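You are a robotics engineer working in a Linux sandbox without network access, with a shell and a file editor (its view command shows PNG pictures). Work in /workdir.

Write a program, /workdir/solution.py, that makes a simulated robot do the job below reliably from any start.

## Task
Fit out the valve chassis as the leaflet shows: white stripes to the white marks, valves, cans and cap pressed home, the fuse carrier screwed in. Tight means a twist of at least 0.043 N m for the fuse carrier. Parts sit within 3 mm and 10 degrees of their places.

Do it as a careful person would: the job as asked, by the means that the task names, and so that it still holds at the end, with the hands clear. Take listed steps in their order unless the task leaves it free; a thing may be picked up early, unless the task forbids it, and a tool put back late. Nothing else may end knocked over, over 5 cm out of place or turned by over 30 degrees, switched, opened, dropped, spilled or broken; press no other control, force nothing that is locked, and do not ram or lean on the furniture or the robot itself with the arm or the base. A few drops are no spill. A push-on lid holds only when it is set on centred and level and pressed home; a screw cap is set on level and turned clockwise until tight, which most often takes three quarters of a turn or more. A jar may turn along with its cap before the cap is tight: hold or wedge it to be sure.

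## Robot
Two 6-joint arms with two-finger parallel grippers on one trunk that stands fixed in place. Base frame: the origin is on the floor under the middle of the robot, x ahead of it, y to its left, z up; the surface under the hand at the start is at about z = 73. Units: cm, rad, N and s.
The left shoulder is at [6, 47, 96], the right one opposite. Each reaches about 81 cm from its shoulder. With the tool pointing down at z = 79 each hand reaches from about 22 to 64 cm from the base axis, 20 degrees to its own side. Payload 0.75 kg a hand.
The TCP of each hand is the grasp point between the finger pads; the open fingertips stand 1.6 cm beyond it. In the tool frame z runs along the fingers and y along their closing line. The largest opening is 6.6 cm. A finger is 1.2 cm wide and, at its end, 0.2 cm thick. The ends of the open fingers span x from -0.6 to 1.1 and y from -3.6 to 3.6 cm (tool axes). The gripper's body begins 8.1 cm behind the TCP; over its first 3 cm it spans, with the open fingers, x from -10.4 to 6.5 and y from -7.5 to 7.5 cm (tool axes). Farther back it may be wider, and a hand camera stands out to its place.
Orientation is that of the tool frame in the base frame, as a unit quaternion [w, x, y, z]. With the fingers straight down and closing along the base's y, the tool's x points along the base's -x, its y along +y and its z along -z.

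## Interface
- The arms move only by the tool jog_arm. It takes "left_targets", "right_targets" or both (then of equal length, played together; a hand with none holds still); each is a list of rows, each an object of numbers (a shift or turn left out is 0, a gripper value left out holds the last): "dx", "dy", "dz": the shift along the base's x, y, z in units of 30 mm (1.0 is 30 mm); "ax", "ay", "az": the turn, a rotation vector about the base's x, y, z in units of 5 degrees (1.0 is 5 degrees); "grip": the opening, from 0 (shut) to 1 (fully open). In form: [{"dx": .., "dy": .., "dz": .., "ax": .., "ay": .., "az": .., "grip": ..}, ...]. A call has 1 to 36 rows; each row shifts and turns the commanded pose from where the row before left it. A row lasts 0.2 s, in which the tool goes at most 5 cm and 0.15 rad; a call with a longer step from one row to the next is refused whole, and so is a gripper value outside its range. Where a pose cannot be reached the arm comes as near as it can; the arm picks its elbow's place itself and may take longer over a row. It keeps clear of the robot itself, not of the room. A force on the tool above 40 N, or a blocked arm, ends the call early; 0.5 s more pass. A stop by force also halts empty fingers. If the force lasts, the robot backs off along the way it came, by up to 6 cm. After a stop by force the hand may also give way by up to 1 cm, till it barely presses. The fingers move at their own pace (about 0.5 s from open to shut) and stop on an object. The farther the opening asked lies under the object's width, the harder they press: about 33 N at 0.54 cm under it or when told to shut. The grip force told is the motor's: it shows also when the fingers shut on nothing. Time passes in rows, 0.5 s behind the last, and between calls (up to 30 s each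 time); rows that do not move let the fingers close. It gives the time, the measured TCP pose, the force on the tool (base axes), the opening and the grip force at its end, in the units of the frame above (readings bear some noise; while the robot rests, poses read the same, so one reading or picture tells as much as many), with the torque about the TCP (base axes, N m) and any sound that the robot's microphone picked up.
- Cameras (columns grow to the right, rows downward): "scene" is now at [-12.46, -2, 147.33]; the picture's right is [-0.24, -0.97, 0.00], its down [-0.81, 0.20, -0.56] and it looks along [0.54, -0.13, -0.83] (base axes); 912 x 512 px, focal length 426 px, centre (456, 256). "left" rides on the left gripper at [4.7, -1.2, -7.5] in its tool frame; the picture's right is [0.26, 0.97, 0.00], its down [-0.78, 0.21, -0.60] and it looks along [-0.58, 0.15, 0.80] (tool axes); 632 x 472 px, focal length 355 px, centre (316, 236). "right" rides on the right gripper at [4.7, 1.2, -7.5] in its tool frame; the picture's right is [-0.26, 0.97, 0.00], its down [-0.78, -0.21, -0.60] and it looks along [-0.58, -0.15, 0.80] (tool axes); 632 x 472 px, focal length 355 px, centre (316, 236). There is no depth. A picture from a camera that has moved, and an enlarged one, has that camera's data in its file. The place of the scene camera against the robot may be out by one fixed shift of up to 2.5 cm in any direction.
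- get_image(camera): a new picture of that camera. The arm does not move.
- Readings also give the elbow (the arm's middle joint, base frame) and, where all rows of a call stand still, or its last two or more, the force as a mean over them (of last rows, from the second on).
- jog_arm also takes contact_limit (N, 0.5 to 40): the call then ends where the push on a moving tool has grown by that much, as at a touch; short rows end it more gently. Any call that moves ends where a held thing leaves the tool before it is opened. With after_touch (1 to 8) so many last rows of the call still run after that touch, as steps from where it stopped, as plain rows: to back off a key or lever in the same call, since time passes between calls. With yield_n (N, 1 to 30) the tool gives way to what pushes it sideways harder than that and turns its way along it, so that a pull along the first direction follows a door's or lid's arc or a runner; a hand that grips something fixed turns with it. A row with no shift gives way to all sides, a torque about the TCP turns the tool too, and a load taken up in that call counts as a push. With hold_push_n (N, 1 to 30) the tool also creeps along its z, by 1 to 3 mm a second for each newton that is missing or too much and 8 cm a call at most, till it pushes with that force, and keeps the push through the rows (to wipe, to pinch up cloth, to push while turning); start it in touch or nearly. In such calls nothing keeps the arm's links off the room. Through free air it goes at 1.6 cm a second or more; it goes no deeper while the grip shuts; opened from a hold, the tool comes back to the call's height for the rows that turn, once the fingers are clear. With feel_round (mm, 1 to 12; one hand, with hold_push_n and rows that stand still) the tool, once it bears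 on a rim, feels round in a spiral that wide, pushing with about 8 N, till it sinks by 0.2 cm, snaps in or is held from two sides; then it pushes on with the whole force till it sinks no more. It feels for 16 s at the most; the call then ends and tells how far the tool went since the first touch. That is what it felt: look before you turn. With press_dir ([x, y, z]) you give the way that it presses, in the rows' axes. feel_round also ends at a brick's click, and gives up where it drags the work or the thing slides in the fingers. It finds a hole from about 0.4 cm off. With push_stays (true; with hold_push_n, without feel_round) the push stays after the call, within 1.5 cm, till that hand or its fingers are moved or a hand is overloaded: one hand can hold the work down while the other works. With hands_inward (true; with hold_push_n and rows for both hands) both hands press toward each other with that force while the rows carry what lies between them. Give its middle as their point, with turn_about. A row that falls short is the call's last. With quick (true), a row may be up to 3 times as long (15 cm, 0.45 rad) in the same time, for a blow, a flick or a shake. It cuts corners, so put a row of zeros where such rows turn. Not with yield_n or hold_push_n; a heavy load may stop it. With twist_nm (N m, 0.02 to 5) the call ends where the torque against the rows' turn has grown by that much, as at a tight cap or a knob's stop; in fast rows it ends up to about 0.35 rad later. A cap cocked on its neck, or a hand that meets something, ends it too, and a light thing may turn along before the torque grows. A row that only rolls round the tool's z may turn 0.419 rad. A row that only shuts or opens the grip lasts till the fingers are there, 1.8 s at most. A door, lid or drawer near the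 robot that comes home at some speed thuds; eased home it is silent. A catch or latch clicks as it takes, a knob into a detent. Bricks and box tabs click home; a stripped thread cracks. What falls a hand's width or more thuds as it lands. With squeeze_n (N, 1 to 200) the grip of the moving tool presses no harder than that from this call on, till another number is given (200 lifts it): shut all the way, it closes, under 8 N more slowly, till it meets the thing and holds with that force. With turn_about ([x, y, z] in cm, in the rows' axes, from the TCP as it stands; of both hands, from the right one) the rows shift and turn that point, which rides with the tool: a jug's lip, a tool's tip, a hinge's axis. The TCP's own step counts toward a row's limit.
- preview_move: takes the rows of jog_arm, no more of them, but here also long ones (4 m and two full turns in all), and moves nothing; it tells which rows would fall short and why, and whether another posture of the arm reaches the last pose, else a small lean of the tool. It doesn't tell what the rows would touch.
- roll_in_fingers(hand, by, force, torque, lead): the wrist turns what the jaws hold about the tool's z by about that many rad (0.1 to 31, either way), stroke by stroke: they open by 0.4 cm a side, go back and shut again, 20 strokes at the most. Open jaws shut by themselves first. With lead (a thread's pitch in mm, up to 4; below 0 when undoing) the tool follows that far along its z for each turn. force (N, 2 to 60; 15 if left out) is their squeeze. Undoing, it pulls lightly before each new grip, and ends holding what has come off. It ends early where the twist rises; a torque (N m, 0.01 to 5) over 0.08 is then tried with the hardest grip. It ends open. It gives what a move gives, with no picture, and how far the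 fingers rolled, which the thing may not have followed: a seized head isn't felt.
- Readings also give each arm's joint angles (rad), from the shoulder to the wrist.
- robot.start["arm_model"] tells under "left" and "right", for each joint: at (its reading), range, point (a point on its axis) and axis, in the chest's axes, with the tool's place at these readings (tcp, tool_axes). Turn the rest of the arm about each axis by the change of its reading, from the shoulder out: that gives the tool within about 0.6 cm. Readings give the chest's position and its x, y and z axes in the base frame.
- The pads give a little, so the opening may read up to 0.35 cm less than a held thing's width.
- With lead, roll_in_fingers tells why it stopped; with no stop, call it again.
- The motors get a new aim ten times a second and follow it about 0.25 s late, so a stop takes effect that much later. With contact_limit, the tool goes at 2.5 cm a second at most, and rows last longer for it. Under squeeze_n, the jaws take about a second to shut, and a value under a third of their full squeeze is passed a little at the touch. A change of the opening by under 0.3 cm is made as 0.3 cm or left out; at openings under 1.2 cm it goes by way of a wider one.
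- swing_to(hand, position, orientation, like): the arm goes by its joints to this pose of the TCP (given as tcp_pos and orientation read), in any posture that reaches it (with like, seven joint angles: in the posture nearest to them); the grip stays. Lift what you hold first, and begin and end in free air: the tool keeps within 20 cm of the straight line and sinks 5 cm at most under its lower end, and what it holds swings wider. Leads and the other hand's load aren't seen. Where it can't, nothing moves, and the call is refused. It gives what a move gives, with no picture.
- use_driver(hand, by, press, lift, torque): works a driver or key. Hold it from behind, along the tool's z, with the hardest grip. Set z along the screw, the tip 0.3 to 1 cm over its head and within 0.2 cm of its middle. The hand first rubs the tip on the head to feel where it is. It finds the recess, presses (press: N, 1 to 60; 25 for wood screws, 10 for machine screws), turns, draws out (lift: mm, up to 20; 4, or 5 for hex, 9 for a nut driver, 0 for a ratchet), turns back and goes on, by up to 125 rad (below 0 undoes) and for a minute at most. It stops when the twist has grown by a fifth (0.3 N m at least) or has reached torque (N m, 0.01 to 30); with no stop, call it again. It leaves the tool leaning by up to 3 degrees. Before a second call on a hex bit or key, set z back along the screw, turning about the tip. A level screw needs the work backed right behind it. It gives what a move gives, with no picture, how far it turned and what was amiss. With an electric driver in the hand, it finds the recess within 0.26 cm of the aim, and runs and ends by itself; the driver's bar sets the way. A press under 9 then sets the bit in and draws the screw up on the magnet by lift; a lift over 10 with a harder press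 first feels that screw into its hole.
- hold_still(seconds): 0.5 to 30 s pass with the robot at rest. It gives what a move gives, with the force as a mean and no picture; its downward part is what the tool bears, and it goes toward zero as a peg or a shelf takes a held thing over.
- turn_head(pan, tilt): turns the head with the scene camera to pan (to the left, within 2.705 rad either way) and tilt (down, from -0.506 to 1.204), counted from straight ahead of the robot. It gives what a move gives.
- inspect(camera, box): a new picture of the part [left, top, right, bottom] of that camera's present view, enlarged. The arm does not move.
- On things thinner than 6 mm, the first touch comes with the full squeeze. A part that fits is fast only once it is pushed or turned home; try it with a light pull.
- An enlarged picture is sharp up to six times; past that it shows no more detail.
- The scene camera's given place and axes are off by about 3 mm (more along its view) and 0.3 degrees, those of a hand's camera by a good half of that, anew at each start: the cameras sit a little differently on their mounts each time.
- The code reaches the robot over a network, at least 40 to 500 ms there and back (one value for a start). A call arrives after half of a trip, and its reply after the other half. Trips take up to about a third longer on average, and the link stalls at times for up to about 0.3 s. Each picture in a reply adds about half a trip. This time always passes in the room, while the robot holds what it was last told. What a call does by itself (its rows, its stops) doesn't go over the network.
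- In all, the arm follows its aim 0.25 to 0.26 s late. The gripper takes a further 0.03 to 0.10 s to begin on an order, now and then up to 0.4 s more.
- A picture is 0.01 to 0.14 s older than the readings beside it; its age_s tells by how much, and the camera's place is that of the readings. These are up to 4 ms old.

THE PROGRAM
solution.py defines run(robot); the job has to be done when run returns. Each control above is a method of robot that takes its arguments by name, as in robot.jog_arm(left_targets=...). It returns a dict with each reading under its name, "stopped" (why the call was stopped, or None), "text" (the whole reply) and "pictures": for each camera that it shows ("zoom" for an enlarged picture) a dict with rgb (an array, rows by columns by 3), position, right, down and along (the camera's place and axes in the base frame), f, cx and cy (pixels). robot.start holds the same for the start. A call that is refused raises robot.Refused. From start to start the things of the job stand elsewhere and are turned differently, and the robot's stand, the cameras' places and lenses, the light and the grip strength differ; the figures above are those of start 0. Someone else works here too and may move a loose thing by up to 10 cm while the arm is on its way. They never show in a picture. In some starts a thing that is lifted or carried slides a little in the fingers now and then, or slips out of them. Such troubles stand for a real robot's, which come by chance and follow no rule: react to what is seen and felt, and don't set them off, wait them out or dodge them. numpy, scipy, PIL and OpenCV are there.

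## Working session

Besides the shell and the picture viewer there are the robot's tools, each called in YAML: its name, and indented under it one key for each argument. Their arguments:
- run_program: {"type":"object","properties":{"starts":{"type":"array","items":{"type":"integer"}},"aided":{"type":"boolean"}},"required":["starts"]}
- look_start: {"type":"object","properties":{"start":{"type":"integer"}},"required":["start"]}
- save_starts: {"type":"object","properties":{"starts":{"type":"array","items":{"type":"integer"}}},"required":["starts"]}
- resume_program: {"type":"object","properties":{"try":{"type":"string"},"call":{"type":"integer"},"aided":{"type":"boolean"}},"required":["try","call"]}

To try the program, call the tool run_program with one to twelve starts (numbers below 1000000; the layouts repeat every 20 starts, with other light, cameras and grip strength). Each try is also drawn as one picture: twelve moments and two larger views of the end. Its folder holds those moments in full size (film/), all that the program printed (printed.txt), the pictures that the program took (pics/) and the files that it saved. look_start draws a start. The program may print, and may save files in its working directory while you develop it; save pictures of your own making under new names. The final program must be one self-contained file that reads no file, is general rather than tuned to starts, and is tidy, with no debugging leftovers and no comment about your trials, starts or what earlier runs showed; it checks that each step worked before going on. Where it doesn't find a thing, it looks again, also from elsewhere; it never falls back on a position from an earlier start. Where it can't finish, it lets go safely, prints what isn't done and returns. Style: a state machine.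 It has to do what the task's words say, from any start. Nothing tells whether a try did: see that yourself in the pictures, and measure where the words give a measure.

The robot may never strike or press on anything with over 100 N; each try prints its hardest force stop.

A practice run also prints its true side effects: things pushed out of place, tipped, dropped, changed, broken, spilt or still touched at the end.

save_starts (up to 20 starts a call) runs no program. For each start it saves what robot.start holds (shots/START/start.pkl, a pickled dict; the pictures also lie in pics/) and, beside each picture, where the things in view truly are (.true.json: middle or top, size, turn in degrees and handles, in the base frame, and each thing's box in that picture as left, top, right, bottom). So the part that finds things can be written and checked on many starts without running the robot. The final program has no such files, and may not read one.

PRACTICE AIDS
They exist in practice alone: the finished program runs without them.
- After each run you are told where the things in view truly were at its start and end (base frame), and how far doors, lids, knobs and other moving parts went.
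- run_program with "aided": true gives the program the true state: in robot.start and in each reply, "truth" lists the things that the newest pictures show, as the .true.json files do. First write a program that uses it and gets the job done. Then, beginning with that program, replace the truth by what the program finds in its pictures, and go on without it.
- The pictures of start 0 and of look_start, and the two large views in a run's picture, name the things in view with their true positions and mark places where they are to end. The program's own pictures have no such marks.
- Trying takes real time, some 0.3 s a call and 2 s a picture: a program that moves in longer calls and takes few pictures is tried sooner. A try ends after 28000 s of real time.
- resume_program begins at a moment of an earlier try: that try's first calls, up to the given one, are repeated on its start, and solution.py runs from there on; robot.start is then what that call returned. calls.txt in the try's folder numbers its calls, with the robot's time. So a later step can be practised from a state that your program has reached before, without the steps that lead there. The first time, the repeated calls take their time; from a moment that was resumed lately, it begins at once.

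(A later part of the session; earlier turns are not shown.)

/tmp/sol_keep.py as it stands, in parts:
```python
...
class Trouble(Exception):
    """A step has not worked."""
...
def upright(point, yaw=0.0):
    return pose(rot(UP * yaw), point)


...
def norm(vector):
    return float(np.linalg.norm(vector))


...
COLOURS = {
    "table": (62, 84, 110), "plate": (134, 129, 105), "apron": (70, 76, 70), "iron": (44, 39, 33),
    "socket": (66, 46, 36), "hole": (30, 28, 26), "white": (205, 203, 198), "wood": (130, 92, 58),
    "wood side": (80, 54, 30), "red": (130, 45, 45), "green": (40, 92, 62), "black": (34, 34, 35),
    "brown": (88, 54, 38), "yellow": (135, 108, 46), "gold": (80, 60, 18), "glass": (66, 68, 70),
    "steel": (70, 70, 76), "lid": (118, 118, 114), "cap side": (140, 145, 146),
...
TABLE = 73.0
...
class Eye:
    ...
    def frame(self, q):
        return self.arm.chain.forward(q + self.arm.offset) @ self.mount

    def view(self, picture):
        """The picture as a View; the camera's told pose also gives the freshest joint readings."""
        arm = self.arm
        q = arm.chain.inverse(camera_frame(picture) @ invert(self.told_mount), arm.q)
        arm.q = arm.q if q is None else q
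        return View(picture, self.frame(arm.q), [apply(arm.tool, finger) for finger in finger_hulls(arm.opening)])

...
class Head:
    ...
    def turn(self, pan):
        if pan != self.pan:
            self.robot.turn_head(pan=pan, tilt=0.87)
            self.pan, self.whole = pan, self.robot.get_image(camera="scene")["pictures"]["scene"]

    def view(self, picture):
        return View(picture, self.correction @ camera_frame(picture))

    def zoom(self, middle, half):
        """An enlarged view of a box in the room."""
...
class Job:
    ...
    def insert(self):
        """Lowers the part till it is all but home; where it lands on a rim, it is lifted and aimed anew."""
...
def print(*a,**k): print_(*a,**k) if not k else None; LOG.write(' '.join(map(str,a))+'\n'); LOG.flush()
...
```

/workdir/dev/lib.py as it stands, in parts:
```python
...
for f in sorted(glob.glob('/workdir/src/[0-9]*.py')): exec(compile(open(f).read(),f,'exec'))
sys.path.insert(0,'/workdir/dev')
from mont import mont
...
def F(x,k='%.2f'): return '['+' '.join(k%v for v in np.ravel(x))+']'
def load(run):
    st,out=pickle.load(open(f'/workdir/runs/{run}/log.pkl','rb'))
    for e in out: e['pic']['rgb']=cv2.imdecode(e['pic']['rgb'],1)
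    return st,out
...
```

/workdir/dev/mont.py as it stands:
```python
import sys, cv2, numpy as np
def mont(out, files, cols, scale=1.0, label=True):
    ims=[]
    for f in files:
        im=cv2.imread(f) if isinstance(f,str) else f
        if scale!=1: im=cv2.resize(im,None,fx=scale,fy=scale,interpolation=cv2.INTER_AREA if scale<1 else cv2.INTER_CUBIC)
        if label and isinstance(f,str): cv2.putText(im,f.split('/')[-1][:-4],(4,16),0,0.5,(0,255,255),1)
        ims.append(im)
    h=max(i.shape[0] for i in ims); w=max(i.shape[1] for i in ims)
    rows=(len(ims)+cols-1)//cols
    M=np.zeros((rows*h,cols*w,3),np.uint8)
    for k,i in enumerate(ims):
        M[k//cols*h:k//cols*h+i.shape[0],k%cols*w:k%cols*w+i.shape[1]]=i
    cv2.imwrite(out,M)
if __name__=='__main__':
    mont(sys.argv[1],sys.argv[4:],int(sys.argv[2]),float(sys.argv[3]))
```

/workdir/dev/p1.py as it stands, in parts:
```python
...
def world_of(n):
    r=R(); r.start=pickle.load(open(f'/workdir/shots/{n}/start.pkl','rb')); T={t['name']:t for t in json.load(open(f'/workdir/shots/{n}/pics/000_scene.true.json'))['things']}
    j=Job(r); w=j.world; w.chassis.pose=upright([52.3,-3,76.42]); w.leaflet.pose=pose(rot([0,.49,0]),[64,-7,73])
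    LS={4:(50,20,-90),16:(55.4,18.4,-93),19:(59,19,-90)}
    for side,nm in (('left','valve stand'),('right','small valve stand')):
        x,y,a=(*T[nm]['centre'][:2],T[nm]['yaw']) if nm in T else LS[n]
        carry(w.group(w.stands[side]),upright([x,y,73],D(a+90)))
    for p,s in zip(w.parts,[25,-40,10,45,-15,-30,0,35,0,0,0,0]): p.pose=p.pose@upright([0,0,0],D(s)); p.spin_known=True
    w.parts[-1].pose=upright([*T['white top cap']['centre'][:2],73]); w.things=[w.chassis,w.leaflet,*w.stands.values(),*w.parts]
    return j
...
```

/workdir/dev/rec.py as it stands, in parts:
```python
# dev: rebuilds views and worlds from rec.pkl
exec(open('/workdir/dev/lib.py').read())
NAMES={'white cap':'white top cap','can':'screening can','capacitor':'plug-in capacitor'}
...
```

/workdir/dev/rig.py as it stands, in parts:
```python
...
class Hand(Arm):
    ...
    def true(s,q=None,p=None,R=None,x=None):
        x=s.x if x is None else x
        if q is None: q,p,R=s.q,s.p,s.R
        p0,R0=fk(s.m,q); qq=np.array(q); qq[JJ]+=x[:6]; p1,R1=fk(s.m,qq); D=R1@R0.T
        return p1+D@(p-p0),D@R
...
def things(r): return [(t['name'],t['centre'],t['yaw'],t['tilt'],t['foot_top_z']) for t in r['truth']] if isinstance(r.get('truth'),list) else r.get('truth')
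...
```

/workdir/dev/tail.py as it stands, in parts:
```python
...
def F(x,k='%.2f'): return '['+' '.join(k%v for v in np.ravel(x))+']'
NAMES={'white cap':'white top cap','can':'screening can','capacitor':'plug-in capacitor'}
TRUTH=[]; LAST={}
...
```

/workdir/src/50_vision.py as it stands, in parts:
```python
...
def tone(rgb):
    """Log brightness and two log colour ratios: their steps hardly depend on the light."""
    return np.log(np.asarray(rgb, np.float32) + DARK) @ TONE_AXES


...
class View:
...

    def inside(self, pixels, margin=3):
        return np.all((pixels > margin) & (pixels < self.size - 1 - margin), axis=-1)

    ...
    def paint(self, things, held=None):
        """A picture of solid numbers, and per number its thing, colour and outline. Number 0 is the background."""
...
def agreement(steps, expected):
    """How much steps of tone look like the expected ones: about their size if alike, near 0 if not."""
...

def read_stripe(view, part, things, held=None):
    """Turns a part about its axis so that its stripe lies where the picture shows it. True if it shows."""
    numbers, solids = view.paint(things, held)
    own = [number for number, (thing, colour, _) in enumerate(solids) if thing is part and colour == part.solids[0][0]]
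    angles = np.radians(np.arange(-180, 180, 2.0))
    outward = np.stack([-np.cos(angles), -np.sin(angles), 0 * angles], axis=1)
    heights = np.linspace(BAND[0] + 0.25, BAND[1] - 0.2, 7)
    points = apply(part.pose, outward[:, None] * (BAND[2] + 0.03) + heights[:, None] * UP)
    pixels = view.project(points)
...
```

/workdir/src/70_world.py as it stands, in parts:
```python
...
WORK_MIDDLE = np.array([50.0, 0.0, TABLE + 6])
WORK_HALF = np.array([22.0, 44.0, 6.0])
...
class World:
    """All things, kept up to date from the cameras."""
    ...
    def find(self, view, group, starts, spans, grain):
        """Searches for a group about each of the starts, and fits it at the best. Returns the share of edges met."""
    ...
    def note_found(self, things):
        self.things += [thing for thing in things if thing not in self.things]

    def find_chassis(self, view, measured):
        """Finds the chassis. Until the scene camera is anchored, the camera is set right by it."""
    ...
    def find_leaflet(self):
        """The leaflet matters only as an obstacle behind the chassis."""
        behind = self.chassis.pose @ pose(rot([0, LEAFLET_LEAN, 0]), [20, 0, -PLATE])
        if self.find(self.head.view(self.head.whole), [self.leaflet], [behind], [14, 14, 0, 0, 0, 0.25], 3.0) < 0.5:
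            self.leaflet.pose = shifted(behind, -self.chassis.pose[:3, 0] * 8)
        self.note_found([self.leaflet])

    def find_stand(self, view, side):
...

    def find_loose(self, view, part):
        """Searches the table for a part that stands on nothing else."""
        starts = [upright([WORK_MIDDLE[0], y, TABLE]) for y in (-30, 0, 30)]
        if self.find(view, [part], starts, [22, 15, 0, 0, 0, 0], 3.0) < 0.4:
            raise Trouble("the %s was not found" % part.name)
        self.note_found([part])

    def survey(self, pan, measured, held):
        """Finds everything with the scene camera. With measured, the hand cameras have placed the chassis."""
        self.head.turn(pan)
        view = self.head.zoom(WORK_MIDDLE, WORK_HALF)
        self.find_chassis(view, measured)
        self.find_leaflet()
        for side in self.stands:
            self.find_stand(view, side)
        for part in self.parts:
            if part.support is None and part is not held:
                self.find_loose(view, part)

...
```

View /tmp/m.png

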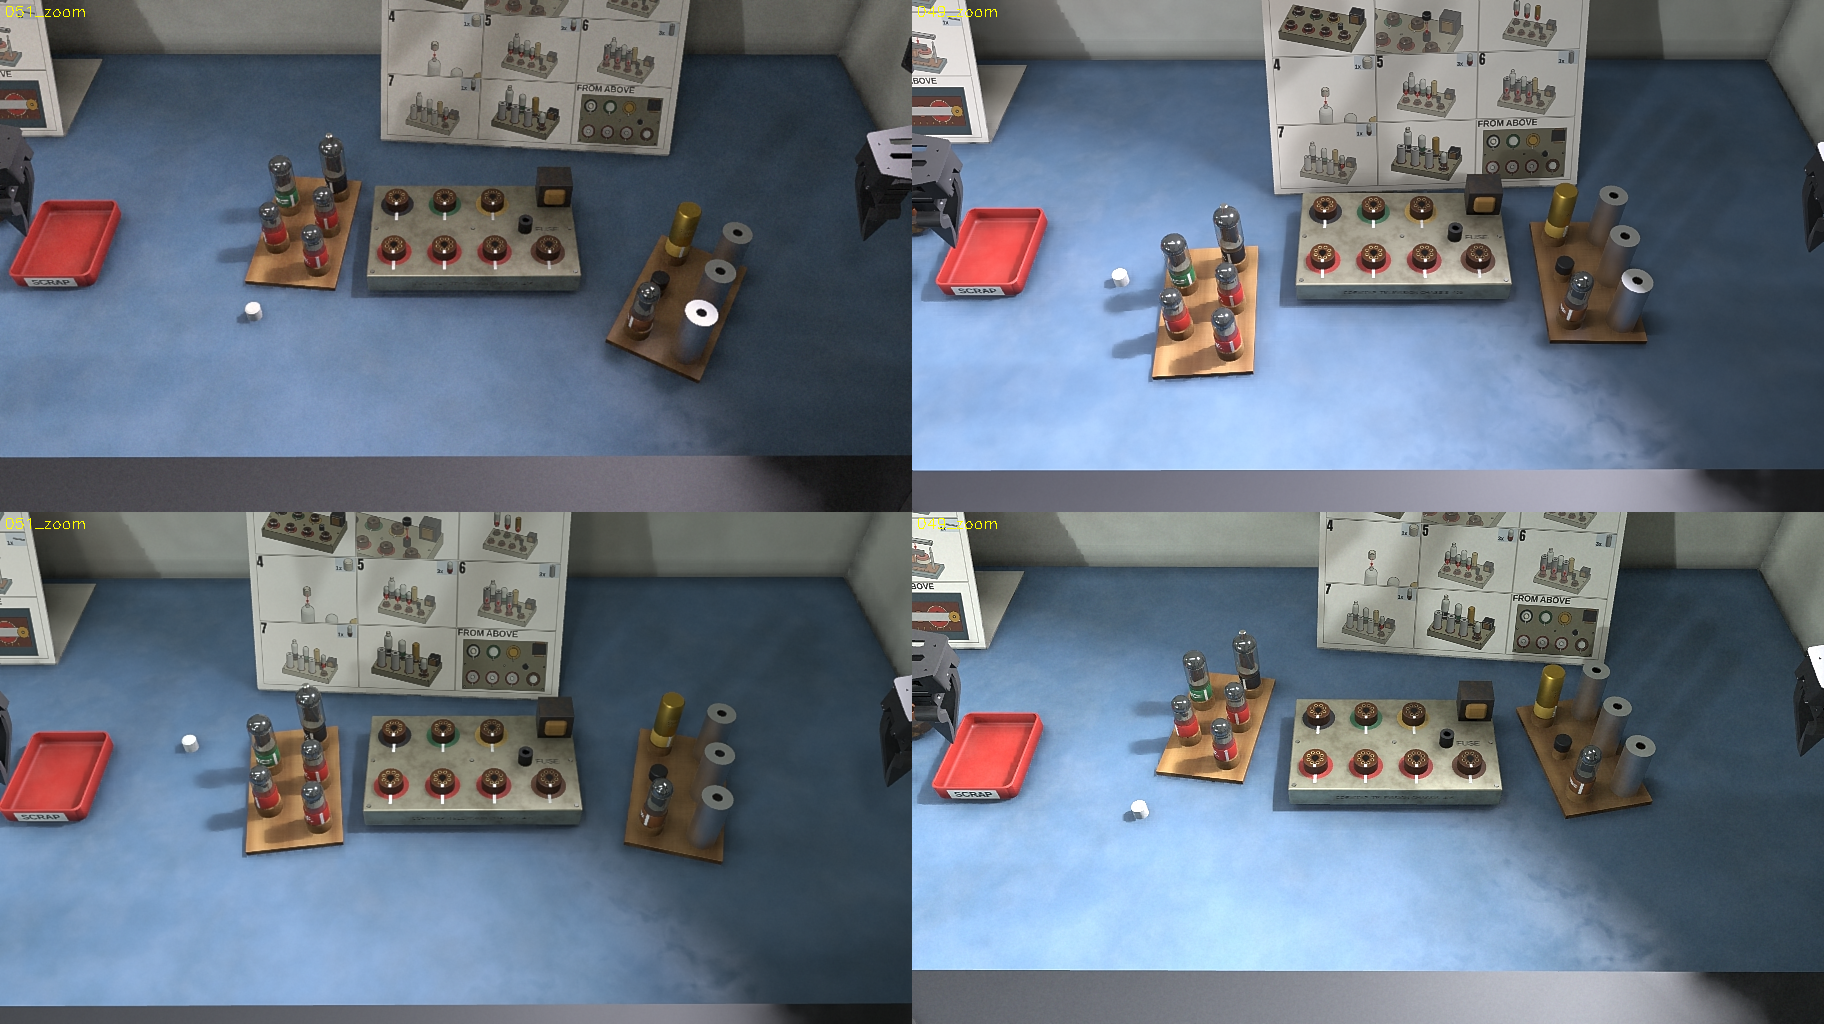

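```bash
cd /workdir && tail -n 32 runs/021_start28/solution.py; echo ------; cat runs/021_start28/printed.txt | head -50; echo -----; tail -n 28 solution.py; cat runs/022_start49/printed.txt | head -60; grep -n -A28 "^take fuse" runs/019_start49/log.txt
```

```text
import numpy as np
def run(robot):
    def show(tag,r):
        t=[t for t in r.get('truth',[]) if t['name']=='fuse carrier']
        print(tag,r['right_tcp_pos'],r['right_force'],r['right_torque'],r['right_opening'],t and (t[0]['centre'],t[0]['yaw'],t[0]['tilt']),[l for l in r['text'].splitlines() if l.startswith('heard')])
    show('start',robot.start)
    robot.get_image(camera='right')
    for g in (0.3,0.36,0.42,0.46):
        show('grip %.2f'%g,robot.jog_arm(right_targets=[dict(grip=g)]))
    robot.get_image(camera='right')
------
start [52.11, -9.81, 80.68] [1.3, 1.0, 1.3] [-0.07, 0.03, 0.02] 2.05 ([52.0, -9.6, 78.8], 36.0, 0) []
grip 0.30 [52.09, -9.84, 80.63] [0.2, 0.2, 0.5] [-0.05, 0.03, 0.01] 2.12 ([52.0, -9.6, 78.7], 36.0, 0) []
grip 0.36 [52.03, -9.9, 80.46] [-2.7, -1.4, 0.9] [0.03, -0.04, 0.0] 2.33 ([52.1, -9.6, 78.5], 36.0, 0) []
grip 0.42 [51.94, -9.98, 80.37] [-3.7, -3.6, 0.4] [0.07, -0.05, 0.01] 2.73 ([52.1, -9.6, 78.5], 36.0, 0) []
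grip 0.46 [51.96, -10.03, 80.31] [-0.1, -1.0, 0.4] [-0.09, 0.05, -0.01] 3.02 ([52.1, -9.6, 78.5], 36.0, 0) []
-----
            error = difference(goal, frame)
            if np.abs(error).max() < 1e-4:
                return q
            step = np.linalg.lstsq(jacobian, error, rcond=None)[0]
            q += step * min(1.0, 0.4 / np.abs(step).max())
        return None


def run(robot):
    S={}
    def show(tag,r):
        t=[t for t in r.get('truth',[]) if t['name']=='fuse carrier']; c=[t for t in r.get('truth',[]) if t['name']=='valve chassis']
        w,x,y,z=r['right_orientation']; S['z']=Rotation.from_quat([x,y,z,w]).as_matrix()[:,2]
        print(tag,'q6',r['right_joint angles'][6],'tq %.3f'%(np.dot(r['right_torque'],S['z'])),r['right_opening'],r['right_grip_force'],t and (t[0]['centre'][2],t[0]['yaw']),c and c[0]['yaw'],(r.get('stopped') or '')[:20],[l for l in r['text'].splitlines() if l.startswith('heard') or 'mean' in l])
    def roll(a,n=1,still=0,**k):
        v=S['z']*math.degrees(a)/5/n
        show('roll %.2f'%a,robot.jog_arm(right_targets=[dict(ax=v[0],ay=v[1],az=v[2])]*n+[{}]*still,**k))
    show('start',robot.start)
    robot.get_image(camera='right')
    roll(2.4,18,twist_nm=0.075)
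    roll(0,1,2)
    for i in range(3): roll(0.015,1,2)
    roll(0.9,7,twist_nm=0.075)
    roll(0,1,2,squeeze_n=15)
    for i in range(8): roll(0.015,1,2)
    for i in range(10): roll(-0.015,1,2)
    for i in range(10): roll(0.03,1,2)
    show('open',robot.jog_arm(right_targets=[dict(grip=.45)]))
start q6 -1.241 tq -0.081 2.06 8.4 (78.2, -142.0) -90.0  ['left_mean force: [-0.13, 0.05, 0.11]', 'right_mean force: [-1.16, -1.07, 0.97]']
roll 2.40 q6 -0.822 tq 0.074 2.1 8.4 (78.2, -163.0) -90.0 stopped in row 4 (ri []
roll 0.00 q6 -0.826 tq 0.055 2.1 9.3 (78.2, -163.0) -90.0  ['left_mean force: [-0.07, 0.02, -0.22]', 'right_mean force: [-2.57, -1.68, -0.13]']
roll 0.01 q6 -0.826 tq -0.010 2.1 9.1 (78.2, -163.0) -90.0  ['left_mean force: [-0.24, -0.16, -0.05]', 'right_mean force: [-3.31, -2.77, -0.01]']
roll 0.01 q6 -0.815 tq -0.091 2.1 9.5 (78.2, -163.0) -90.0  ['left_mean force: [0.07, -0.29, -0.06]', 'right_mean force: [-0.15, -0.06, -0.06]']
roll 0.01 q6 -0.796 tq -0.097 2.1 9.1 (78.2, -164.0) -90.0  ['left_mean force: [0.26, 0.08, -0.06]', 'right_mean force: [-2.69, -2.47, -0.29]']
roll 0.90 q6 -0.34 tq 0.027 2.11 9.7 (78.2, -161.0) -90.0 stopped in row 6 (ri []
roll 0.00 q6 -0.346 tq 0.050 2.05 15.4 (78.2, -161.0) -90.0  ['left_mean force: [0.04, -0.16, 0.05]', 'right_mean force: [-0.94, -0.68, 1.84]']
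roll 0.01 q6 -0.344 tq -0.084 2.05 16.7 (78.2, -161.0) -90.0  ['left_mean force: [-0.08, 0.24, 0.06]', 'right_mean force: [1.45, 1.31, 5.5]']
roll 0.01 q6 -0.328 tq -0.054 2.05 16.3 (78.2, -162.0) -90.0  ['left_mean force: [0.19, -0.2, -0.01]', 'right_mean force: [-1.28, -1.55, 0.24]']
roll 0.01 q6 -0.309 tq -0.052 2.06 16.1 (78.2, -163.0) -90.0  ['left_mean force: [-0.26, -0.16, 0.03]', 'right_mean force: [1.78, 1.62, 2.77]']
roll 0.01 q6 -0.298 tq -0.116 2.06 15.9 (78.2, -163.0) -90.0  ['left_mean force: [-0.14, -0.04, -0.28]', 'right_mean force: [-0.99, -1.26, 2.56]']
roll 0.01 q6 -0.283 tq -0.017 2.06 16.6 (78.2, -164.0) -90.0  ['left_mean force: [-0.05, -0.05, 0.11]', 'right_mean force: [-0.31, -0.24, 2.18]']
roll 0.01 q6 -0.278 tq -0.147 2.06 16.0 (78.2, -164.0) -90.0  ['left_mean force: [0.18, -0.16, 0.04]', 'right_mean force: [-4.09, -4.48, 0.02]']
roll 0.01 q6 -0.26 tq -0.179 2.06 16.2 (78.2, -164.0) -90.0  ['left_mean force: [0.3, -0.25, -0.34]', 'right_mean force: [0.84, 0.45, 3.94]']
roll 0.01 q6 -0.244 tq -0.186 2.06 16.6 (78.2, -164.0) -90.0  ['left_mean force: [-0.07, -0.48, -0.3]', 'right_mean force: [1.39, 0.72, 1.53]']
roll -0.01 q6 -0.243 tq -0.035 2.06 16.7 (78.2, -164.0) -90.0  ['left_mean force: [0.02, 0.14, 0.24]', 'right_mean force: [2.24, 1.89, 0.63]']
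roll -0.01 q6 -0.244 tq 0.055 2.06 17.0 (78.2, -164.0) -90.0  ['left_mean force: [-0.32, -0.1, -0.12]', 'right_mean force: [-0.68, -0.69, -0.09]']
roll -0.01 q6 -0.258 tq 0.090 2.06 16.7 (78.2, -163.0) -90.0  ['left_mean force: [0.09, 0.09, 0.02]', 'right_mean force: [3.74, 3.61, 4.55]']
roll -0.01 q6 -0.274 tq 0.103 2.06 16.7 (78.2, -163.0) -90.0  ['left_mean force: [0.05, 0.37, -0.22]', 'right_mean force: [4.33, 3.58, 4.52]']
roll -0.01 q6 -0.297 tq 0.008 2.06 16.9 (78.2, -162.0) -90.0  ['left_mean force: [-0.09, 0.13, 0.15]', 'right_mean force: [2.01, 1.46, 1.72]']
roll -0.01 q6 -0.305 tq 0.074 2.06 15.7 (78.2, -162.0) -90.0  ['left_mean force: [0.12, 0.02, -0.05]', 'right_mean force: [4.39, 3.9, 4.61]']
roll -0.01 q6 -0.321 tq 0.090 2.06 16.7 (78.2, -161.0) -90.0  ['left_mean force: [0.5, -0.09, 0.17]', 'right_mean force: [4.54, 4.25, 4.56]']
roll -0.01 q6 -0.335 tq 0.089 2.06 16.5 (78.2, -161.0) -90.0  ['left_mean force: [-0.27, 0.19, 0.04]', 'right_mean force: [-0.24, -0.13, 1.37]']
roll -0.01 q6 -0.353 tq 0.084 2.06 16.3 (78.2, -160.0) -90.0  ['left_mean force: [0.35, -0.12, -0.17]', 'right_mean force: [1.85, 1.48, -0.14]']
roll -0.01 q6 -0.37 tq 0.089 2.06 16.2 (78.2, -159.0) -90.0  ['left_mean force: [-0.01, 0.08, -0.16]', 'right_mean force: [0.04, -0.01, -0.16]']
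roll 0.03 q6 -0.365 tq -0.095 2.06 16.3 (78.2, -159.0) -90.0  ['left_mean force: [0.05, -0.35, 0.41]', 'right_mean force: [-3.56, -3.3, 0.16]']
roll 0.03 q6 -0.326 tq -0.137 2.06 16.4 (78.2, -161.0) -90.0  ['left_mean force: [0.23, 0.07, 0.01]', 'right_mean force: [-1.04, -0.41, -0.31]']
roll 0.03 q6 -0.3 tq -0.083 2.06 15.9 (78.2, -163.0) -90.0  ['left_mean force: [0.13, -0.05, 0.1]', 'right_mean force: [0.31, 0.05, 0.35]']
roll 0.03 q6 -0.274 tq -0.171 2.06 16.6 (78.2, -164.0) -90.0  ['left_mean force: [0.44, 0.0, 0.15]', 'right_mean force: [-0.21, -0.07, 0.42]']
roll 0.03 q6 -0.251 tq -0.162 2.06 16.2 (78.2, -164.0) -90.0  ['left_mean force: [0.4, 0.28, -0.04]', 'right_mean force: [-1.26, -1.5, -0.06]']
roll 0.03 q6 -0.22 tq -0.199 2.08 16.5 (78.2, -164.0) -90.0  ['left_mean force: [-0.41, -0.01, -0.13]', 'right_mean force: [2.96, 2.65, 3.02]']
roll 0.03 q6 -0.185 tq -0.193 2.08 17.1 (78.2, -164.0) -90.0  ['left_mean force: [-0.01, 0.04, -0.01]', 'right_mean force: [2.14, 1.55, 0.82]']
roll 0.03 q6 -0.157 tq -0.174 2.08 16.8 (78.2, -164.0) -90.0  ['left_mean force: [-0.1, 0.33, 0.18]', 'right_mean force: [0.69, 0.08, 2.52]']
roll 0.03 q6 -0.124 tq -0.160 2.08 16.8 (78.2, -164.0) -90.0  ['left_mean force: [0.08, -0.31, -0.06]', 'right_mean force: [3.43, 3.11, 4.49]']
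roll 0.03 q6 -0.094 tq -0.137 2.08 17.0 (78.2, -164.0) -90.0  ['left_mean force: [0.06, 0.18, 0.27]', 'right_mean force: [-1.25, -1.09, -0.31]']
open q6 -0.079 tq -0.004 2.98 0.1 (78.2, -164.0) -90.0  ['left_mean force: [-0.04, 0.07, -0.06]', 'right_mean force: [-2.95, -2.59, -0.23]']
17:take fuse carrier #40 t=92 [57.05 -25.44 85.34] F [0 1 0] op 3.6
18-   settle 2 [0.04 -0.02 0.11] [-0 -1 1]
19-align fuse carrier #48 t=111 [52.08 -9.10 83.57] F [2 2 0] op 2.05
20-   held  [0.8, 0.81] moved [-0.07 -0.01 -0.11] [0.0 0.0 0.0] est-true [0.02 0.03 -0.19] yaw -0 tilt 0.2/0
21-   chassis  [0.91] [0.00 -0.04 -0.02] -0.0 est-true [0.01 0.07 -0.17] yaw -0 tilt 0.2/0
22-insert fuse carrier #49 t=111 [52.06 -9.08 83.61] F [2 2 0] op 2.05
23-   settle 2 [0.01 0.04 0.10] [-2 -2 -1]
24-   lower 4 [-0.08 0.05 0.00] [5 5 -1]
25-screw fuse carrier #56 t=122 [52.09 -9.20 80.58] F [5 5 -1] op 2.05
26-   let_go [-0.01 0.01 0.05] F was [5 5 -1] est-true [0.01 -0.00 -0.01] yaw 0 tilt 0.0/0
27-   roll 2.4 [52.13 -9.30 80.38] [-3 -1 1] -0.02
28-   roll -2.4 [52.22 -9.22 80.60] [-1 -1 -0] 0.03
29-   roll 2.4 [52.17 -9.30 80.66] [-6 -5 1] -0.02
30-   roll -2.4 [52.38 -9.08 81.14] [1 1 -0] -0.01
31-   settle 3 [0.05 0.08 0.15] [-3 -3 -1]
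32-   roll 2.4 [52.31 -9.40 80.35] [-0 -0 0] 0.01
33-   roll -2.4 [52.51 -9.16 81.01] [-4 -4 1] -0.01
34-   settle 1 [0.07 -0.03 0.11] [-0 -1 0]
35-   roll 2.4 [52.01 -9.23 80.02] [-4 -4 -3] -0.06
36-   roll -2.4 [52.21 -9.23 80.39] [3 3 -0] 0.00
37-   roll 2.4 [52.19 -9.33 80.46] [0 1 6] -0.05
38-   roll -2.4 [52.26 -9.23 80.44] [3 3 -0] 0.02
39-    ! 84 jog_arm stopped in row 4 (right hand): the torque grew by the amount asked; the commanded pose is now the measured one
40-   roll 2.4 [52.11 -9.29 80.53] [-2 -2 0] 0.12
41-    ! 85 jog_arm stopped in row 3 (right hand): the torque grew by the amount asked; the commanded pose is now the measured one
42-   roll 0.9 [52.10 -9.29 80.55] [-0 -1 0] 0.11
43-withdraw fuse carrier #86 t=195 [52.09 -9.29 80.57] F [-2 -2 -0] op 3.01
44-approach capacitor #88 t=198 [51.83 -10.05 82.33] F [4 2 -1] op 3.01
45-   plan 1.19 grip 5.8 h4 t35 h40 t35
```

```bash
cd /workdir && mkdir -p bak && cp -r src bak/src_019 && cat > dev/sub.py <<'EOF'
def sub(path,*pairs):
    path='/workdir/'+path; s=open(path).read()
    for a,b in pairs:
        assert s.count(a)==1,(s.count(a),a)
        s=s.replace(a,b)
    open(path,'w').write(s)
def between(path,a,b,new):
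    path='/workdir/'+path; s=open(path).read(); assert s.count(a)==1,(s.count(a),a)
    i=s.index(a); j=s.index(b,i+1) if b else len(s); open(path,'w').write(s[:i]+new+s[j:])
EOF
python3 - <<'EOF'
import sys; sys.path.insert(0,'/workdir/dev')
from sub import *
sub('src/50_vision.py',('''def read_stripe(''','''def patches(view, colour, things, size):
    """Middle pixels of patches of a colour on the table, about size pixels wide, that none of the things explains."""
    around = cv2.medianBlur(view.rgb.astype(np.uint8), 2 * round(2 * size) + 1)
    steps = tone(cv2.GaussianBlur(view.rgb, (0, 0), 1.0)) - tone(around)
    likeness = np.minimum(agreement(steps, tone(COLOURS[colour]) - tone(COLOURS["table"])), 0.3)
    explained = cv2.dilate(view.paint(things)[0], np.ones((5, 5), np.uint8)) > 0
    on_table = tone(around) @ [0, -1, 1] > 0.1
    count, labels, boxes, middles = cv2.connectedComponentsWithStats(np.uint8((likeness > 0.15) & on_table & ~explained))
    rated = [(likeness[labels == label].sum(), tuple(middles[label])) for label in range(1, count)
             if boxes[label, 4] > 0.15 * size ** 2 and boxes[label, 2:4].max() < 1.7 * size]
    return [np.array(middle) for _, middle in sorted(rated, reverse=True)]


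def read_stripe('''),
('''    def inside(self''','''    def ground(self, pixel, level):
        """The point at a height that shows at a pixel."""
        ray = self.frame[:3, :3] @ np.r_[(pixel - self.centre) / self.focal, 1]
        return self.frame[:3, 3] + ray * (level - self.frame[2, 3]) / ray[2]

    def inside(self'''))
between('src/70_world.py','    def find_loose','    def survey','''    def find_loose(self, view, part):
        """Searches the table for a part that stands on nothing else."""
        others = [thing for thing in self.things if thing is not part]
        size = 1.3 * part.height * view.focal / norm(WORK_MIDDLE - view.frame[:3, 3])
        for pixel in patches(view, part.solids[-1][0], others, size)[:4]:
            middle = view.ground(pixel, TABLE + 0.6 * part.height)
            start = upright([*middle[:2], TABLE])
            if self.find(self.head.zoom(middle, 6.0), [part], [start], [1.5, 1.5, 0, 0, 0, 0], 5.0) > 0.4:
                self.note_found([part])
                return
        raise Trouble("the %s was not found" % part.name)

''')
EOF
cat > dev/c1.py <<'EOF'
exec(open('/workdir/dev/lib.py').read())
class R:
    def __init__(s,p): s.p=p
    def turn_head(s,**k): pass
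    def get_image(s,**k): return dict(pictures=dict(scene=s.p))
    def inspect(s,camera,box): return dict(pictures=dict(zoom=s.p))
def pic(f):
    j=json.load(open(f[:-3]+'json')); j['rgb']=cv2.imread(f)[...,::-1]; return j
for f in sorted(glob.glob('/workdir/runs/01[5689]_*/pics/00?_zoom.png')):
    n=int(f.split('start')[1].split('/')[0])%20
    tr=[t for t in json.load(open(f'/workdir/shots/{n}/pics/000_scene.true.json'))['things'] if t['name']=='white top cap'][0]['centre']
    w=World(R(pic(f))); w.head.turn(0); v=w.head.zoom(WORK_MIDDLE,WORK_HALF); w.find_chassis(v,False); w.find_leaflet()
    for s in w.stands: w.find_stand(v,s)
    cap=w.parts[-1]; g=w.chassis.place-[52.3,-3,76.42]
    size=1.3*cap.height*v.focal/norm(WORK_MIDDLE-v.frame[:3,3]); t=time.time()
    P=patches(v,'white',w.things,size); t=time.time()-t
    print(f.split('/')[3],[F((v.ground(p,74)-g-tr)[:2],'%.1f') for p in P],'%.2f'%t,['%.2f'%w.find(v,[cap],[upright([*v.ground(p,74)[:2],TABLE])],[1.5,1.5,0,0,0,0],3.0) for p in P],flush=True)
EOF
python3 dev/c1.py
```

```text
015_start0 ['[-3.6 15.4]', '[0.3 0.3]', '[18.3 -94.7]', '[25.8 26.8]', '[32.7 -74.9]'] 0.07 ['0.43', '0.56', '0.54', '0.25', '0.32']
015_start1 ['[5.5 15.7]', '[34.0 27.2]', '[0.4 0.2]', '[25.8 -94.6]'] 0.06 ['0.51', '0.18', '0.68', '0.42']
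015_start11 ['[24.0 26.6]', '[-0.1 -0.1]', '[7.1 13.0]'] 0.07 ['0.28', '0.75', '0.49']
015_start29 ['[0.4 0.0]', '[33.3 -96.7]', '[14.9 12.8]'] 0.07 ['0.65', '0.40', '0.37']
015_start36 ['[0.2 -0.0]', '[19.3 13.7]', '[36.1 -96.1]', '[-17.1 -65.0]', '[39.7 25.4]'] 0.12 ['0.64', '0.37', '0.38', '0.00', '0.36']
015_start45 ['[27.4 26.3]', '[0.4 0.0]', '[10.4 13.5]', '[31.7 24.8]', '[24.0 -96.6]', '[-25.9 -65.0]'] 0.07 ['0.22', '0.72', '0.55', '0.29', '0.00', '0.15']
016_start0 ['[-3.6 15.4]', '[0.3 0.3]', '[18.3 -94.7]', '[25.8 26.8]', '[32.7 -74.9]'] 0.13 ['0.43', '0.56', '0.54', '0.25', '0.32']
016_start1 ['[5.5 15.8]', '[26.2 27.4]', '[0.4 0.2]', '[34.3 27.1]', '[26.0 -94.5]'] 0.07 ['0.43', '0.26', '0.67', '0.25', '0.38']
016_start11 ['[24.1 26.6]', '[-0.1 -0.1]', '[7.1 13.0]'] 0.06 ['0.24', '0.75', '0.40']
016_start29 ['[32.5 26.8]', '[0.4 0.1]', '[33.1 -96.6]', '[15.0 12.9]'] 0.06 ['0.41', '0.62', '0.41', '0.48']
016_start36 ['[0.2 -0.0]', '[36.6 -96.1]', '[19.3 13.7]', '[-17.1 -65.1]', '[39.8 25.5]'] 0.06 ['0.68', '0.00', '0.56', '0.00', '0.41']
016_start45 ['[27.3 26.3]', '[0.4 0.0]', '[10.4 13.5]', '[31.7 24.8]', '[24.0 -96.6]', '[-25.9 -65.0]'] 0.07 ['0.22', '0.72', '0.61', '0.35', '0.00', '0.13']
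018_start24 ['[33.8 35.4]', '[0.3 0.0]', '[16.5 22.1]', '[6.5 31.0]'] 0.07 ['0.35', '0.64', '0.52', '0.33']
018_start37 ['[0.3 0.0]', '[17.9 24.6]', '[8.1 33.5]'] 0.06 ['0.58', '0.59', '0.31']
018_start42 ['[4.9 16.4]', '[0.6 0.3]', '[-31.6 -60.1]'] 0.07 ['0.56', '0.58', '0.13']
018_start46 ['[0.3 0.2]', '[7.1 12.9]', '[30.9 -97.5]'] 0.08 ['0.74', '0.39', '0.14']
018_start49 ['[32.0 26.0]', '[0.5 0.0]', '[15.6 13.6]', '[33.6 -96.6]', '[36.0 24.9]'] 0.08 ['0.40', '0.63', '0.56', '0.00', '0.27']
018_start58 ['[20.4 28.8]', '[0.1 -0.0]', '[3.3 15.1]', '[-6.6 24.5]', '[-33.1 -60.7]'] 0.07 ['0.33', '0.76', '0.45', '0.38', '0.15']
019_start24 ['[33.8 35.4]', '[0.3 0.0]', '[16.5 22.1]', '[6.5 31.0]'] 0.06 ['0.27', '0.57', '0.42', '0.45']
019_start25 ['[0.3 0.1]', '[10.1 13.7]', '[22.9 -95.8]', '[-6.3 -4.5]', '[0.2 22.4]', '[-2.2 12.6]'] 0.07 ['0.63', '0.55', '0.00', '0.00', '0.42', '0.49']
019_start27 ['[0.0 -0.0]', '[-0.1 11.7]'] 0.07 ['0.75', '0.41']
019_start28 ['[0.9 12.1]', '[0.4 -0.1]', '[36.8 -68.3]', '[-35.4 -64.5]'] 0.07 ['0.42', '0.72', '0.32', '0.13']
019_start30 ['[-0.0 0.1]', '[-2.2 14.3]', '[11.4 -95.1]', '[-12.1 23.3]'] 0.07 ['0.76', '0.41', '0.00', '0.34']
019_start32 ['[0.4 0.1]', '[-20.5 -61.9]', '[16.4 14.0]', '[6.3 23.1]', '[32.4 -95.8]'] 0.06 ['0.73', '0.17', '0.56', '0.32', '0.62']
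019_start33 ['[0.1 0.1]', '[10.9 27.8]', '[-5.5 14.7]', '[-15.3 24.5]', '[-3.8 16.9]'] 0.10 ['0.77', '0.27', '0.35', '0.46', '0.39']
019_start34 ['[14.5 17.6]', '[0.3 0.0]', '[50.5 -80.5]', '[4.4 26.3]', '[2.3 16.6]'] 0.06 ['0.52', '0.69', '0.35', '0.34', '0.50']
019_start37 ['[0.3 0.0]', '[17.9 24.6]', '[8.1 33.5]'] 0.06 ['0.59', '0.62', '0.31']
019_start42 ['[4.9 16.4]', '[0.6 0.3]', '[-31.6 -60.1]'] 0.11 ['0.52', '0.58', '0.13']
019_start46 ['[0.3 0.2]', '[7.1 12.9]', '[30.9 -97.5]'] 0.12 ['0.74', '0.39', '0.14']
019_start49 ['[0.5 0.1]', '[32.0 25.8]', '[15.6 13.6]', '[35.9 24.9]', '[33.9 -96.6]'] 0.07 ['0.63', '0.34', '0.45', '0.37', '0.00']
```

```bash
cd /workdir && python3 - <<'EOF'
import sys; sys.path.insert(0,'/workdir/dev')
from sub import *
between('src/50_vision.py','def patches(','def read_stripe','''def patches(view, colour, things, size):
    """Middle pixels of patches of a colour, about size pixels wide, that lie on the table and are none of the things."""
    tones = tone(cv2.GaussianBlur(view.rgb, (0, 0), 1.0))
    around = tone(cv2.medianBlur(view.rgb.astype(np.uint8), 2 * round(2 * size) + 1))
    likeness = np.minimum(agreement(tones - around, tone(COLOURS[colour]) - tone(COLOURS["table"])), 0.3)
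    explained = cv2.dilate(view.paint(things)[0], np.ones((5, 5), np.uint8)) > 0
    table = tones[..., 2] - tones[..., 1] > 0.15
    count, labels, boxes, middles = cv2.connectedComponentsWithStats(np.uint8((likeness > 0.15) & ~explained))
    rated = []
    for label in range(1, count):
        if boxes[label, 4] > 0.15 * size ** 2 and boxes[label, 2:4].max() < 1.7 * size:
            distance = cv2.distanceTransform(np.uint8(labels != label), cv2.DIST_L2, 3)
            ring = (distance > 3) & (distance < 0.6 * size) & ~explained
            if table[ring].sum() > 0.75 * ring.sum():
                rated.append((likeness[labels == label].sum(), tuple(middles[label])))
    return [np.array(middle) for _, middle in sorted(rated, reverse=True)]


''')
EOF
python3 dev/c1.py
```

```text
015_start0 ['[0.3 0.3]'] 0.09 ['0.56']
015_start1 ['[0.4 0.2]'] 0.08 ['0.68']
015_start11 ['[-0.1 -0.1]'] 0.07 ['0.75']
015_start29 ['[0.4 0.0]'] 0.08 ['0.65']
015_start36 ['[0.2 -0.0]'] 0.07 ['0.64']
015_start45 ['[0.4 0.0]'] 0.08 ['0.72']
016_start0 ['[0.3 0.3]'] 0.09 ['0.56']
016_start1 ['[0.4 0.2]'] 0.08 ['0.67']
016_start11 ['[-0.1 -0.1]'] 0.07 ['0.75']
016_start29 ['[0.4 0.1]'] 0.07 ['0.62']
016_start36 ['[0.2 -0.0]'] 0.07 ['0.68']
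016_start45 ['[0.4 0.0]'] 0.08 ['0.72']
018_start24 ['[0.3 0.0]'] 0.07 ['0.64']
018_start37 ['[0.3 0.0]'] 0.09 ['0.58']
018_start42 ['[0.6 0.3]'] 0.07 ['0.58']
018_start46 ['[0.3 0.2]'] 0.07 ['0.74']
018_start49 ['[0.5 0.0]', '[11.0 26.7]'] 0.08 ['0.63', '0.32']
018_start58 ['[0.1 -0.0]'] 0.08 ['0.76']
019_start24 ['[0.3 0.0]'] 0.07 ['0.57']
019_start25 ['[0.3 0.1]', '[-6.3 -4.5]'] 0.08 ['0.63', '0.00']
019_start27 ['[0.0 -0.0]'] 0.07 ['0.75']
019_start28 ['[0.4 -0.1]'] 0.07 ['0.72']
019_start30 ['[-0.0 0.1]'] 0.07 ['0.76']
019_start32 ['[0.4 0.1]'] 0.08 ['0.73']
019_start33 ['[0.1 0.1]'] 0.11 ['0.77']
019_start34 ['[0.3 0.0]'] 0.07 ['0.69']
019_start37 ['[0.3 0.0]'] 0.07 ['0.59']
019_start42 ['[0.6 0.3]'] 0.08 ['0.58']
019_start46 ['[0.3 0.2]'] 0.06 ['0.74']
019_start49 ['[0.5 0.1]'] 0.09 ['0.63']
```

```bash
cd /workdir && python3 - <<'EOF'
import glob,re,collections
D=collections.defaultdict(list)
for f in sorted(glob.glob('runs/019_*/log.txt')):
    for l in open(f):
        if l.startswith(('align','approach')): name=l.split('#')[0].strip()
        m=re.match(r'\s+(held|close)\s+\S*\s*\[([\d.]+), ([\d.]+)\]',l)
        if m: D[name].append((float(m[2]),float(m[3])))
for k,v in D.items(): print(k,' '.join('%d/%d'%(a*100,b*100) for a,b in v))
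EOF
grep -A12 "^align fuse" runs/019_start27/log.txt | head -30; grep -B12 -A3 Setback runs/019_start34/log.txt | tail -22; python3 -c "
import pickle; s=pickle.load(open('/workdir/shots/0/start.pkl','rb')); print(s['arm_model']['right']['range'])"
```

```text
approach fuse carrier 78/70 76/71 77/60 78/77 68/67 74/55 81/83 76/71 72/67 79/70 81/90
align fuse carrier 96/46 76/100 100/86 96/88 100/40 92/100 96/64 96/61 81/77 83/75 82/79 93/77 80/81
approach capacitor 80/71 92/90 87/88 89/86 92/89 91/90 77/87 92/93 89/88
align capacitor 69/68 73/74 69/70 80/80 77/77 80/80 83/84
approach green valve 84/86 82/88 67/60 68/63 84/92 86/91 87/92 88/93 71/78 75/79 81/80 80/79 88/89 86/92
align green valve 49/49 61/42 81/84 76/78 53/54 70/63 76/60
approach black valve 83/77 75/64 88/82 88/84 78/74 81/80 81/76
align black valve 73/73 57/62 79/78 73/71 80/80 77/78 82/81 64/61 73/73 80/81
approach white cap 62/63 82/81 79/79 77/77 79/80 70/71 74/74
align white cap 73/69 79/82 81/61 80/56 83/86 75/75 78/78 80/81
approach red valve 85/85 82/81 83/69 84/72 84/74 83/81 77/66 83/67 84/68 81/73 85/86 81/75 84/70 87/72 85/82 84/80 85/63 86/81 90/88 82/79 81/76 82/75 80/67 80/83 84/77 81/67 84/80 81/73 85/87 80/73 84/71 80/75
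align red valve 64/56 64/71 62/69 59/65 66/64 66/68 76/77 68/75 66/72 73/73 71/65 74/71 60/62 65/68 68/62 67/66 66/69 65/66 72/73 68/78 70/70
approach can 83/97 89/87 92/90 87/99 90/91 90/87 76/86 82/77 86/84 87/99 88/81 88/87 84/99 92/92 89/87 93/100 84/73 92/91 94/98 85/82 87/82
align can 83/83 86/86 86/86 90/90 72/70 92/92 90/90 81/81 88/87 90/90 75/75 92/91 91/91 83/83 93/93 91/91 86/86 91/91 94/93 89/89 92/92 91/91 85/83
approach brown valve 78/62 79/71 85/81 84/80 75/62 79/74 83/74 85/82 81/73 82/73 80/70 82/76 85/74 83/77
align brown valve 62/62 59/66 61/61 67/69 71/72 76/76 69/71
align fuse carrier #47 t=123 [52.91 -9.29 83.20] F [1 0 0] op 2.05
   held  [0.76, 1.0] moved [0.47 0.22 -0.04] [8.2 -10.2 0.0] est-true [0.24 0.07 -0.21] yaw 0 tilt 13.0/0
   chassis  [0.93] [0.04 0.02 -0.00] 0.1 est-true [0.21 0.05 -0.20] yaw 0 tilt 13.0/0
   held  [1.0, 0.86] moved [-0.02 -0.00 0.02] [-0.1 0.1 -0.0] est-true [0.20 0.09 -0.18] yaw 0 tilt 11.4/2
   chassis  [0.95] [0.05 0.05 -0.00] -0.0 est-true [0.14 0.05 -0.18] yaw 0 tilt 11.4/2
insert fuse carrier #50 t=126 [53.03 -9.08 83.21] F [-2 -2 -0] op 2.05
Setback: a pose is out of the right arm's reach.
recover fuse carrier #50 t=126 [53.03 -9.08 83.21] F [-2 -2 -0] op 2.05
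survey fuse carrier #52 t=132 [53.11 -9.14 95.00] F [-1 -1 -1] op 2.05
   find chassis 0.98 [53.10 -2.82 76.42] -0
   find leaflet 0.98 [68.39 5.93 73.00] -3
   find left stand 0.90 [51.40 19.37 73.00] 7
   find right stand 0.86 [50.36 -28.61 73.00] -15
--
align fuse carrier #62 t=163 [52.89 -9.29 82.92] F [3 1 -0] op 2.05
   held  [0.96, 0.88] moved [-0.01 -0.01 0.00] [-0.0 0.0 -0.0] est-true [0.37 0.29 -0.16] yaw 0 tilt 9.9/3
   chassis  [0.91] [0.20 0.22 -0.04] 0.1 est-true [0.18 0.07 -0.12] yaw 0 tilt 9.9/3
insert fuse carrier #63 t=163 [52.86 -9.31 82.88] F [3 1 -0] op 2.05
Setback: a pose is out of the right arm's reach.
right 7 [-0.41 0.13 -0.29 1.57 -2.26 4.99] [-0.02 0.02 -0.03] [-2 -41 -21 -5 -5 -2 1 -3 -0 4 5 6]
left 7 [0.33 0.03 -0.04 -1.06 -2.29 -1.03] [-0.03 -0.02 -0.24] [-2 -38 -15 -5 -7 -2 2 -4 1 4 3 5]
cal [0.3 0.4 0.4 0.5 0.5 0.5 0.6 0.5 0.5 0.5 0.5 0.5 0.6 0.6]
END 12 left; chassis [53.26 -2.76 76.38] calls 63 t 163.3 cpu 39
   plan 2.99 grip 3.3 h106 t4 h39 t4
   close  [0.81, 0.83] moved [-0.05 -0.02 -0.12] [-0.1 -0.1 0.2] est-true [0.07 0.02 -0.06] yaw -0 tilt 0.1/0
take fuse carrier #40 t=96 [53.19 -24.61 85.33] F [-2 -1 0] op 3.61
   settle 2 [0.02 0.08 -0.02] [-1 0 -0]
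align fuse carrier #48 t=112 [52.54 -9.02 82.81] F [4 3 -0] op 2.05
   held  [0.81, 0.77] moved [0.05 0.01 0.01] [0.0 -0.0 0.0] est-true [0.02 0.03 -0.17] yaw -0 tilt 0.2/0
   chassis  [0.96] [0.05 0.01 -0.00] 0.1 est-true [-0.01 0.01 -0.16] yaw -0 tilt 0.2/0
insert fuse carrier #49 t=112 [52.55 -9.02 82.75] F [4 3 -0] op 2.05
   settle 1 [-0.00 0.04 0.02] [-1 -1 -1]
   lower 5 [-0.02 0.01 0.02] [4 3 -0]
screw fuse carrier #56 t=124 [52.51 -9.03 80.32] F [4 3 -0] op 2.05
   let_go [0.05 -0.17 -0.27] F was [4 3 -0] est-true [0.07 -0.00 -0.01] yaw -0 tilt 0.0/0
Setback: a pose is out of the right arm's reach.
recover fuse carrier #57 t=125 [52.56 -9.20 80.05] F [3 3 -1] op 3.06
survey fuse carrier #59 t=130 [52.54 -9.32 93.00] F [-1 -1 -1] op 3.06
   find chassis 0.99 [52.60 -2.48 76.42] 1
[[-3.05433, 3.05433], [-1.81514, 1.22173], [0.0, 0.0], [0.03491, 3.10669], [-3.05433, 3.05433], [-1.8326, 2.19911], [-3.05433, 3.05433]]
```

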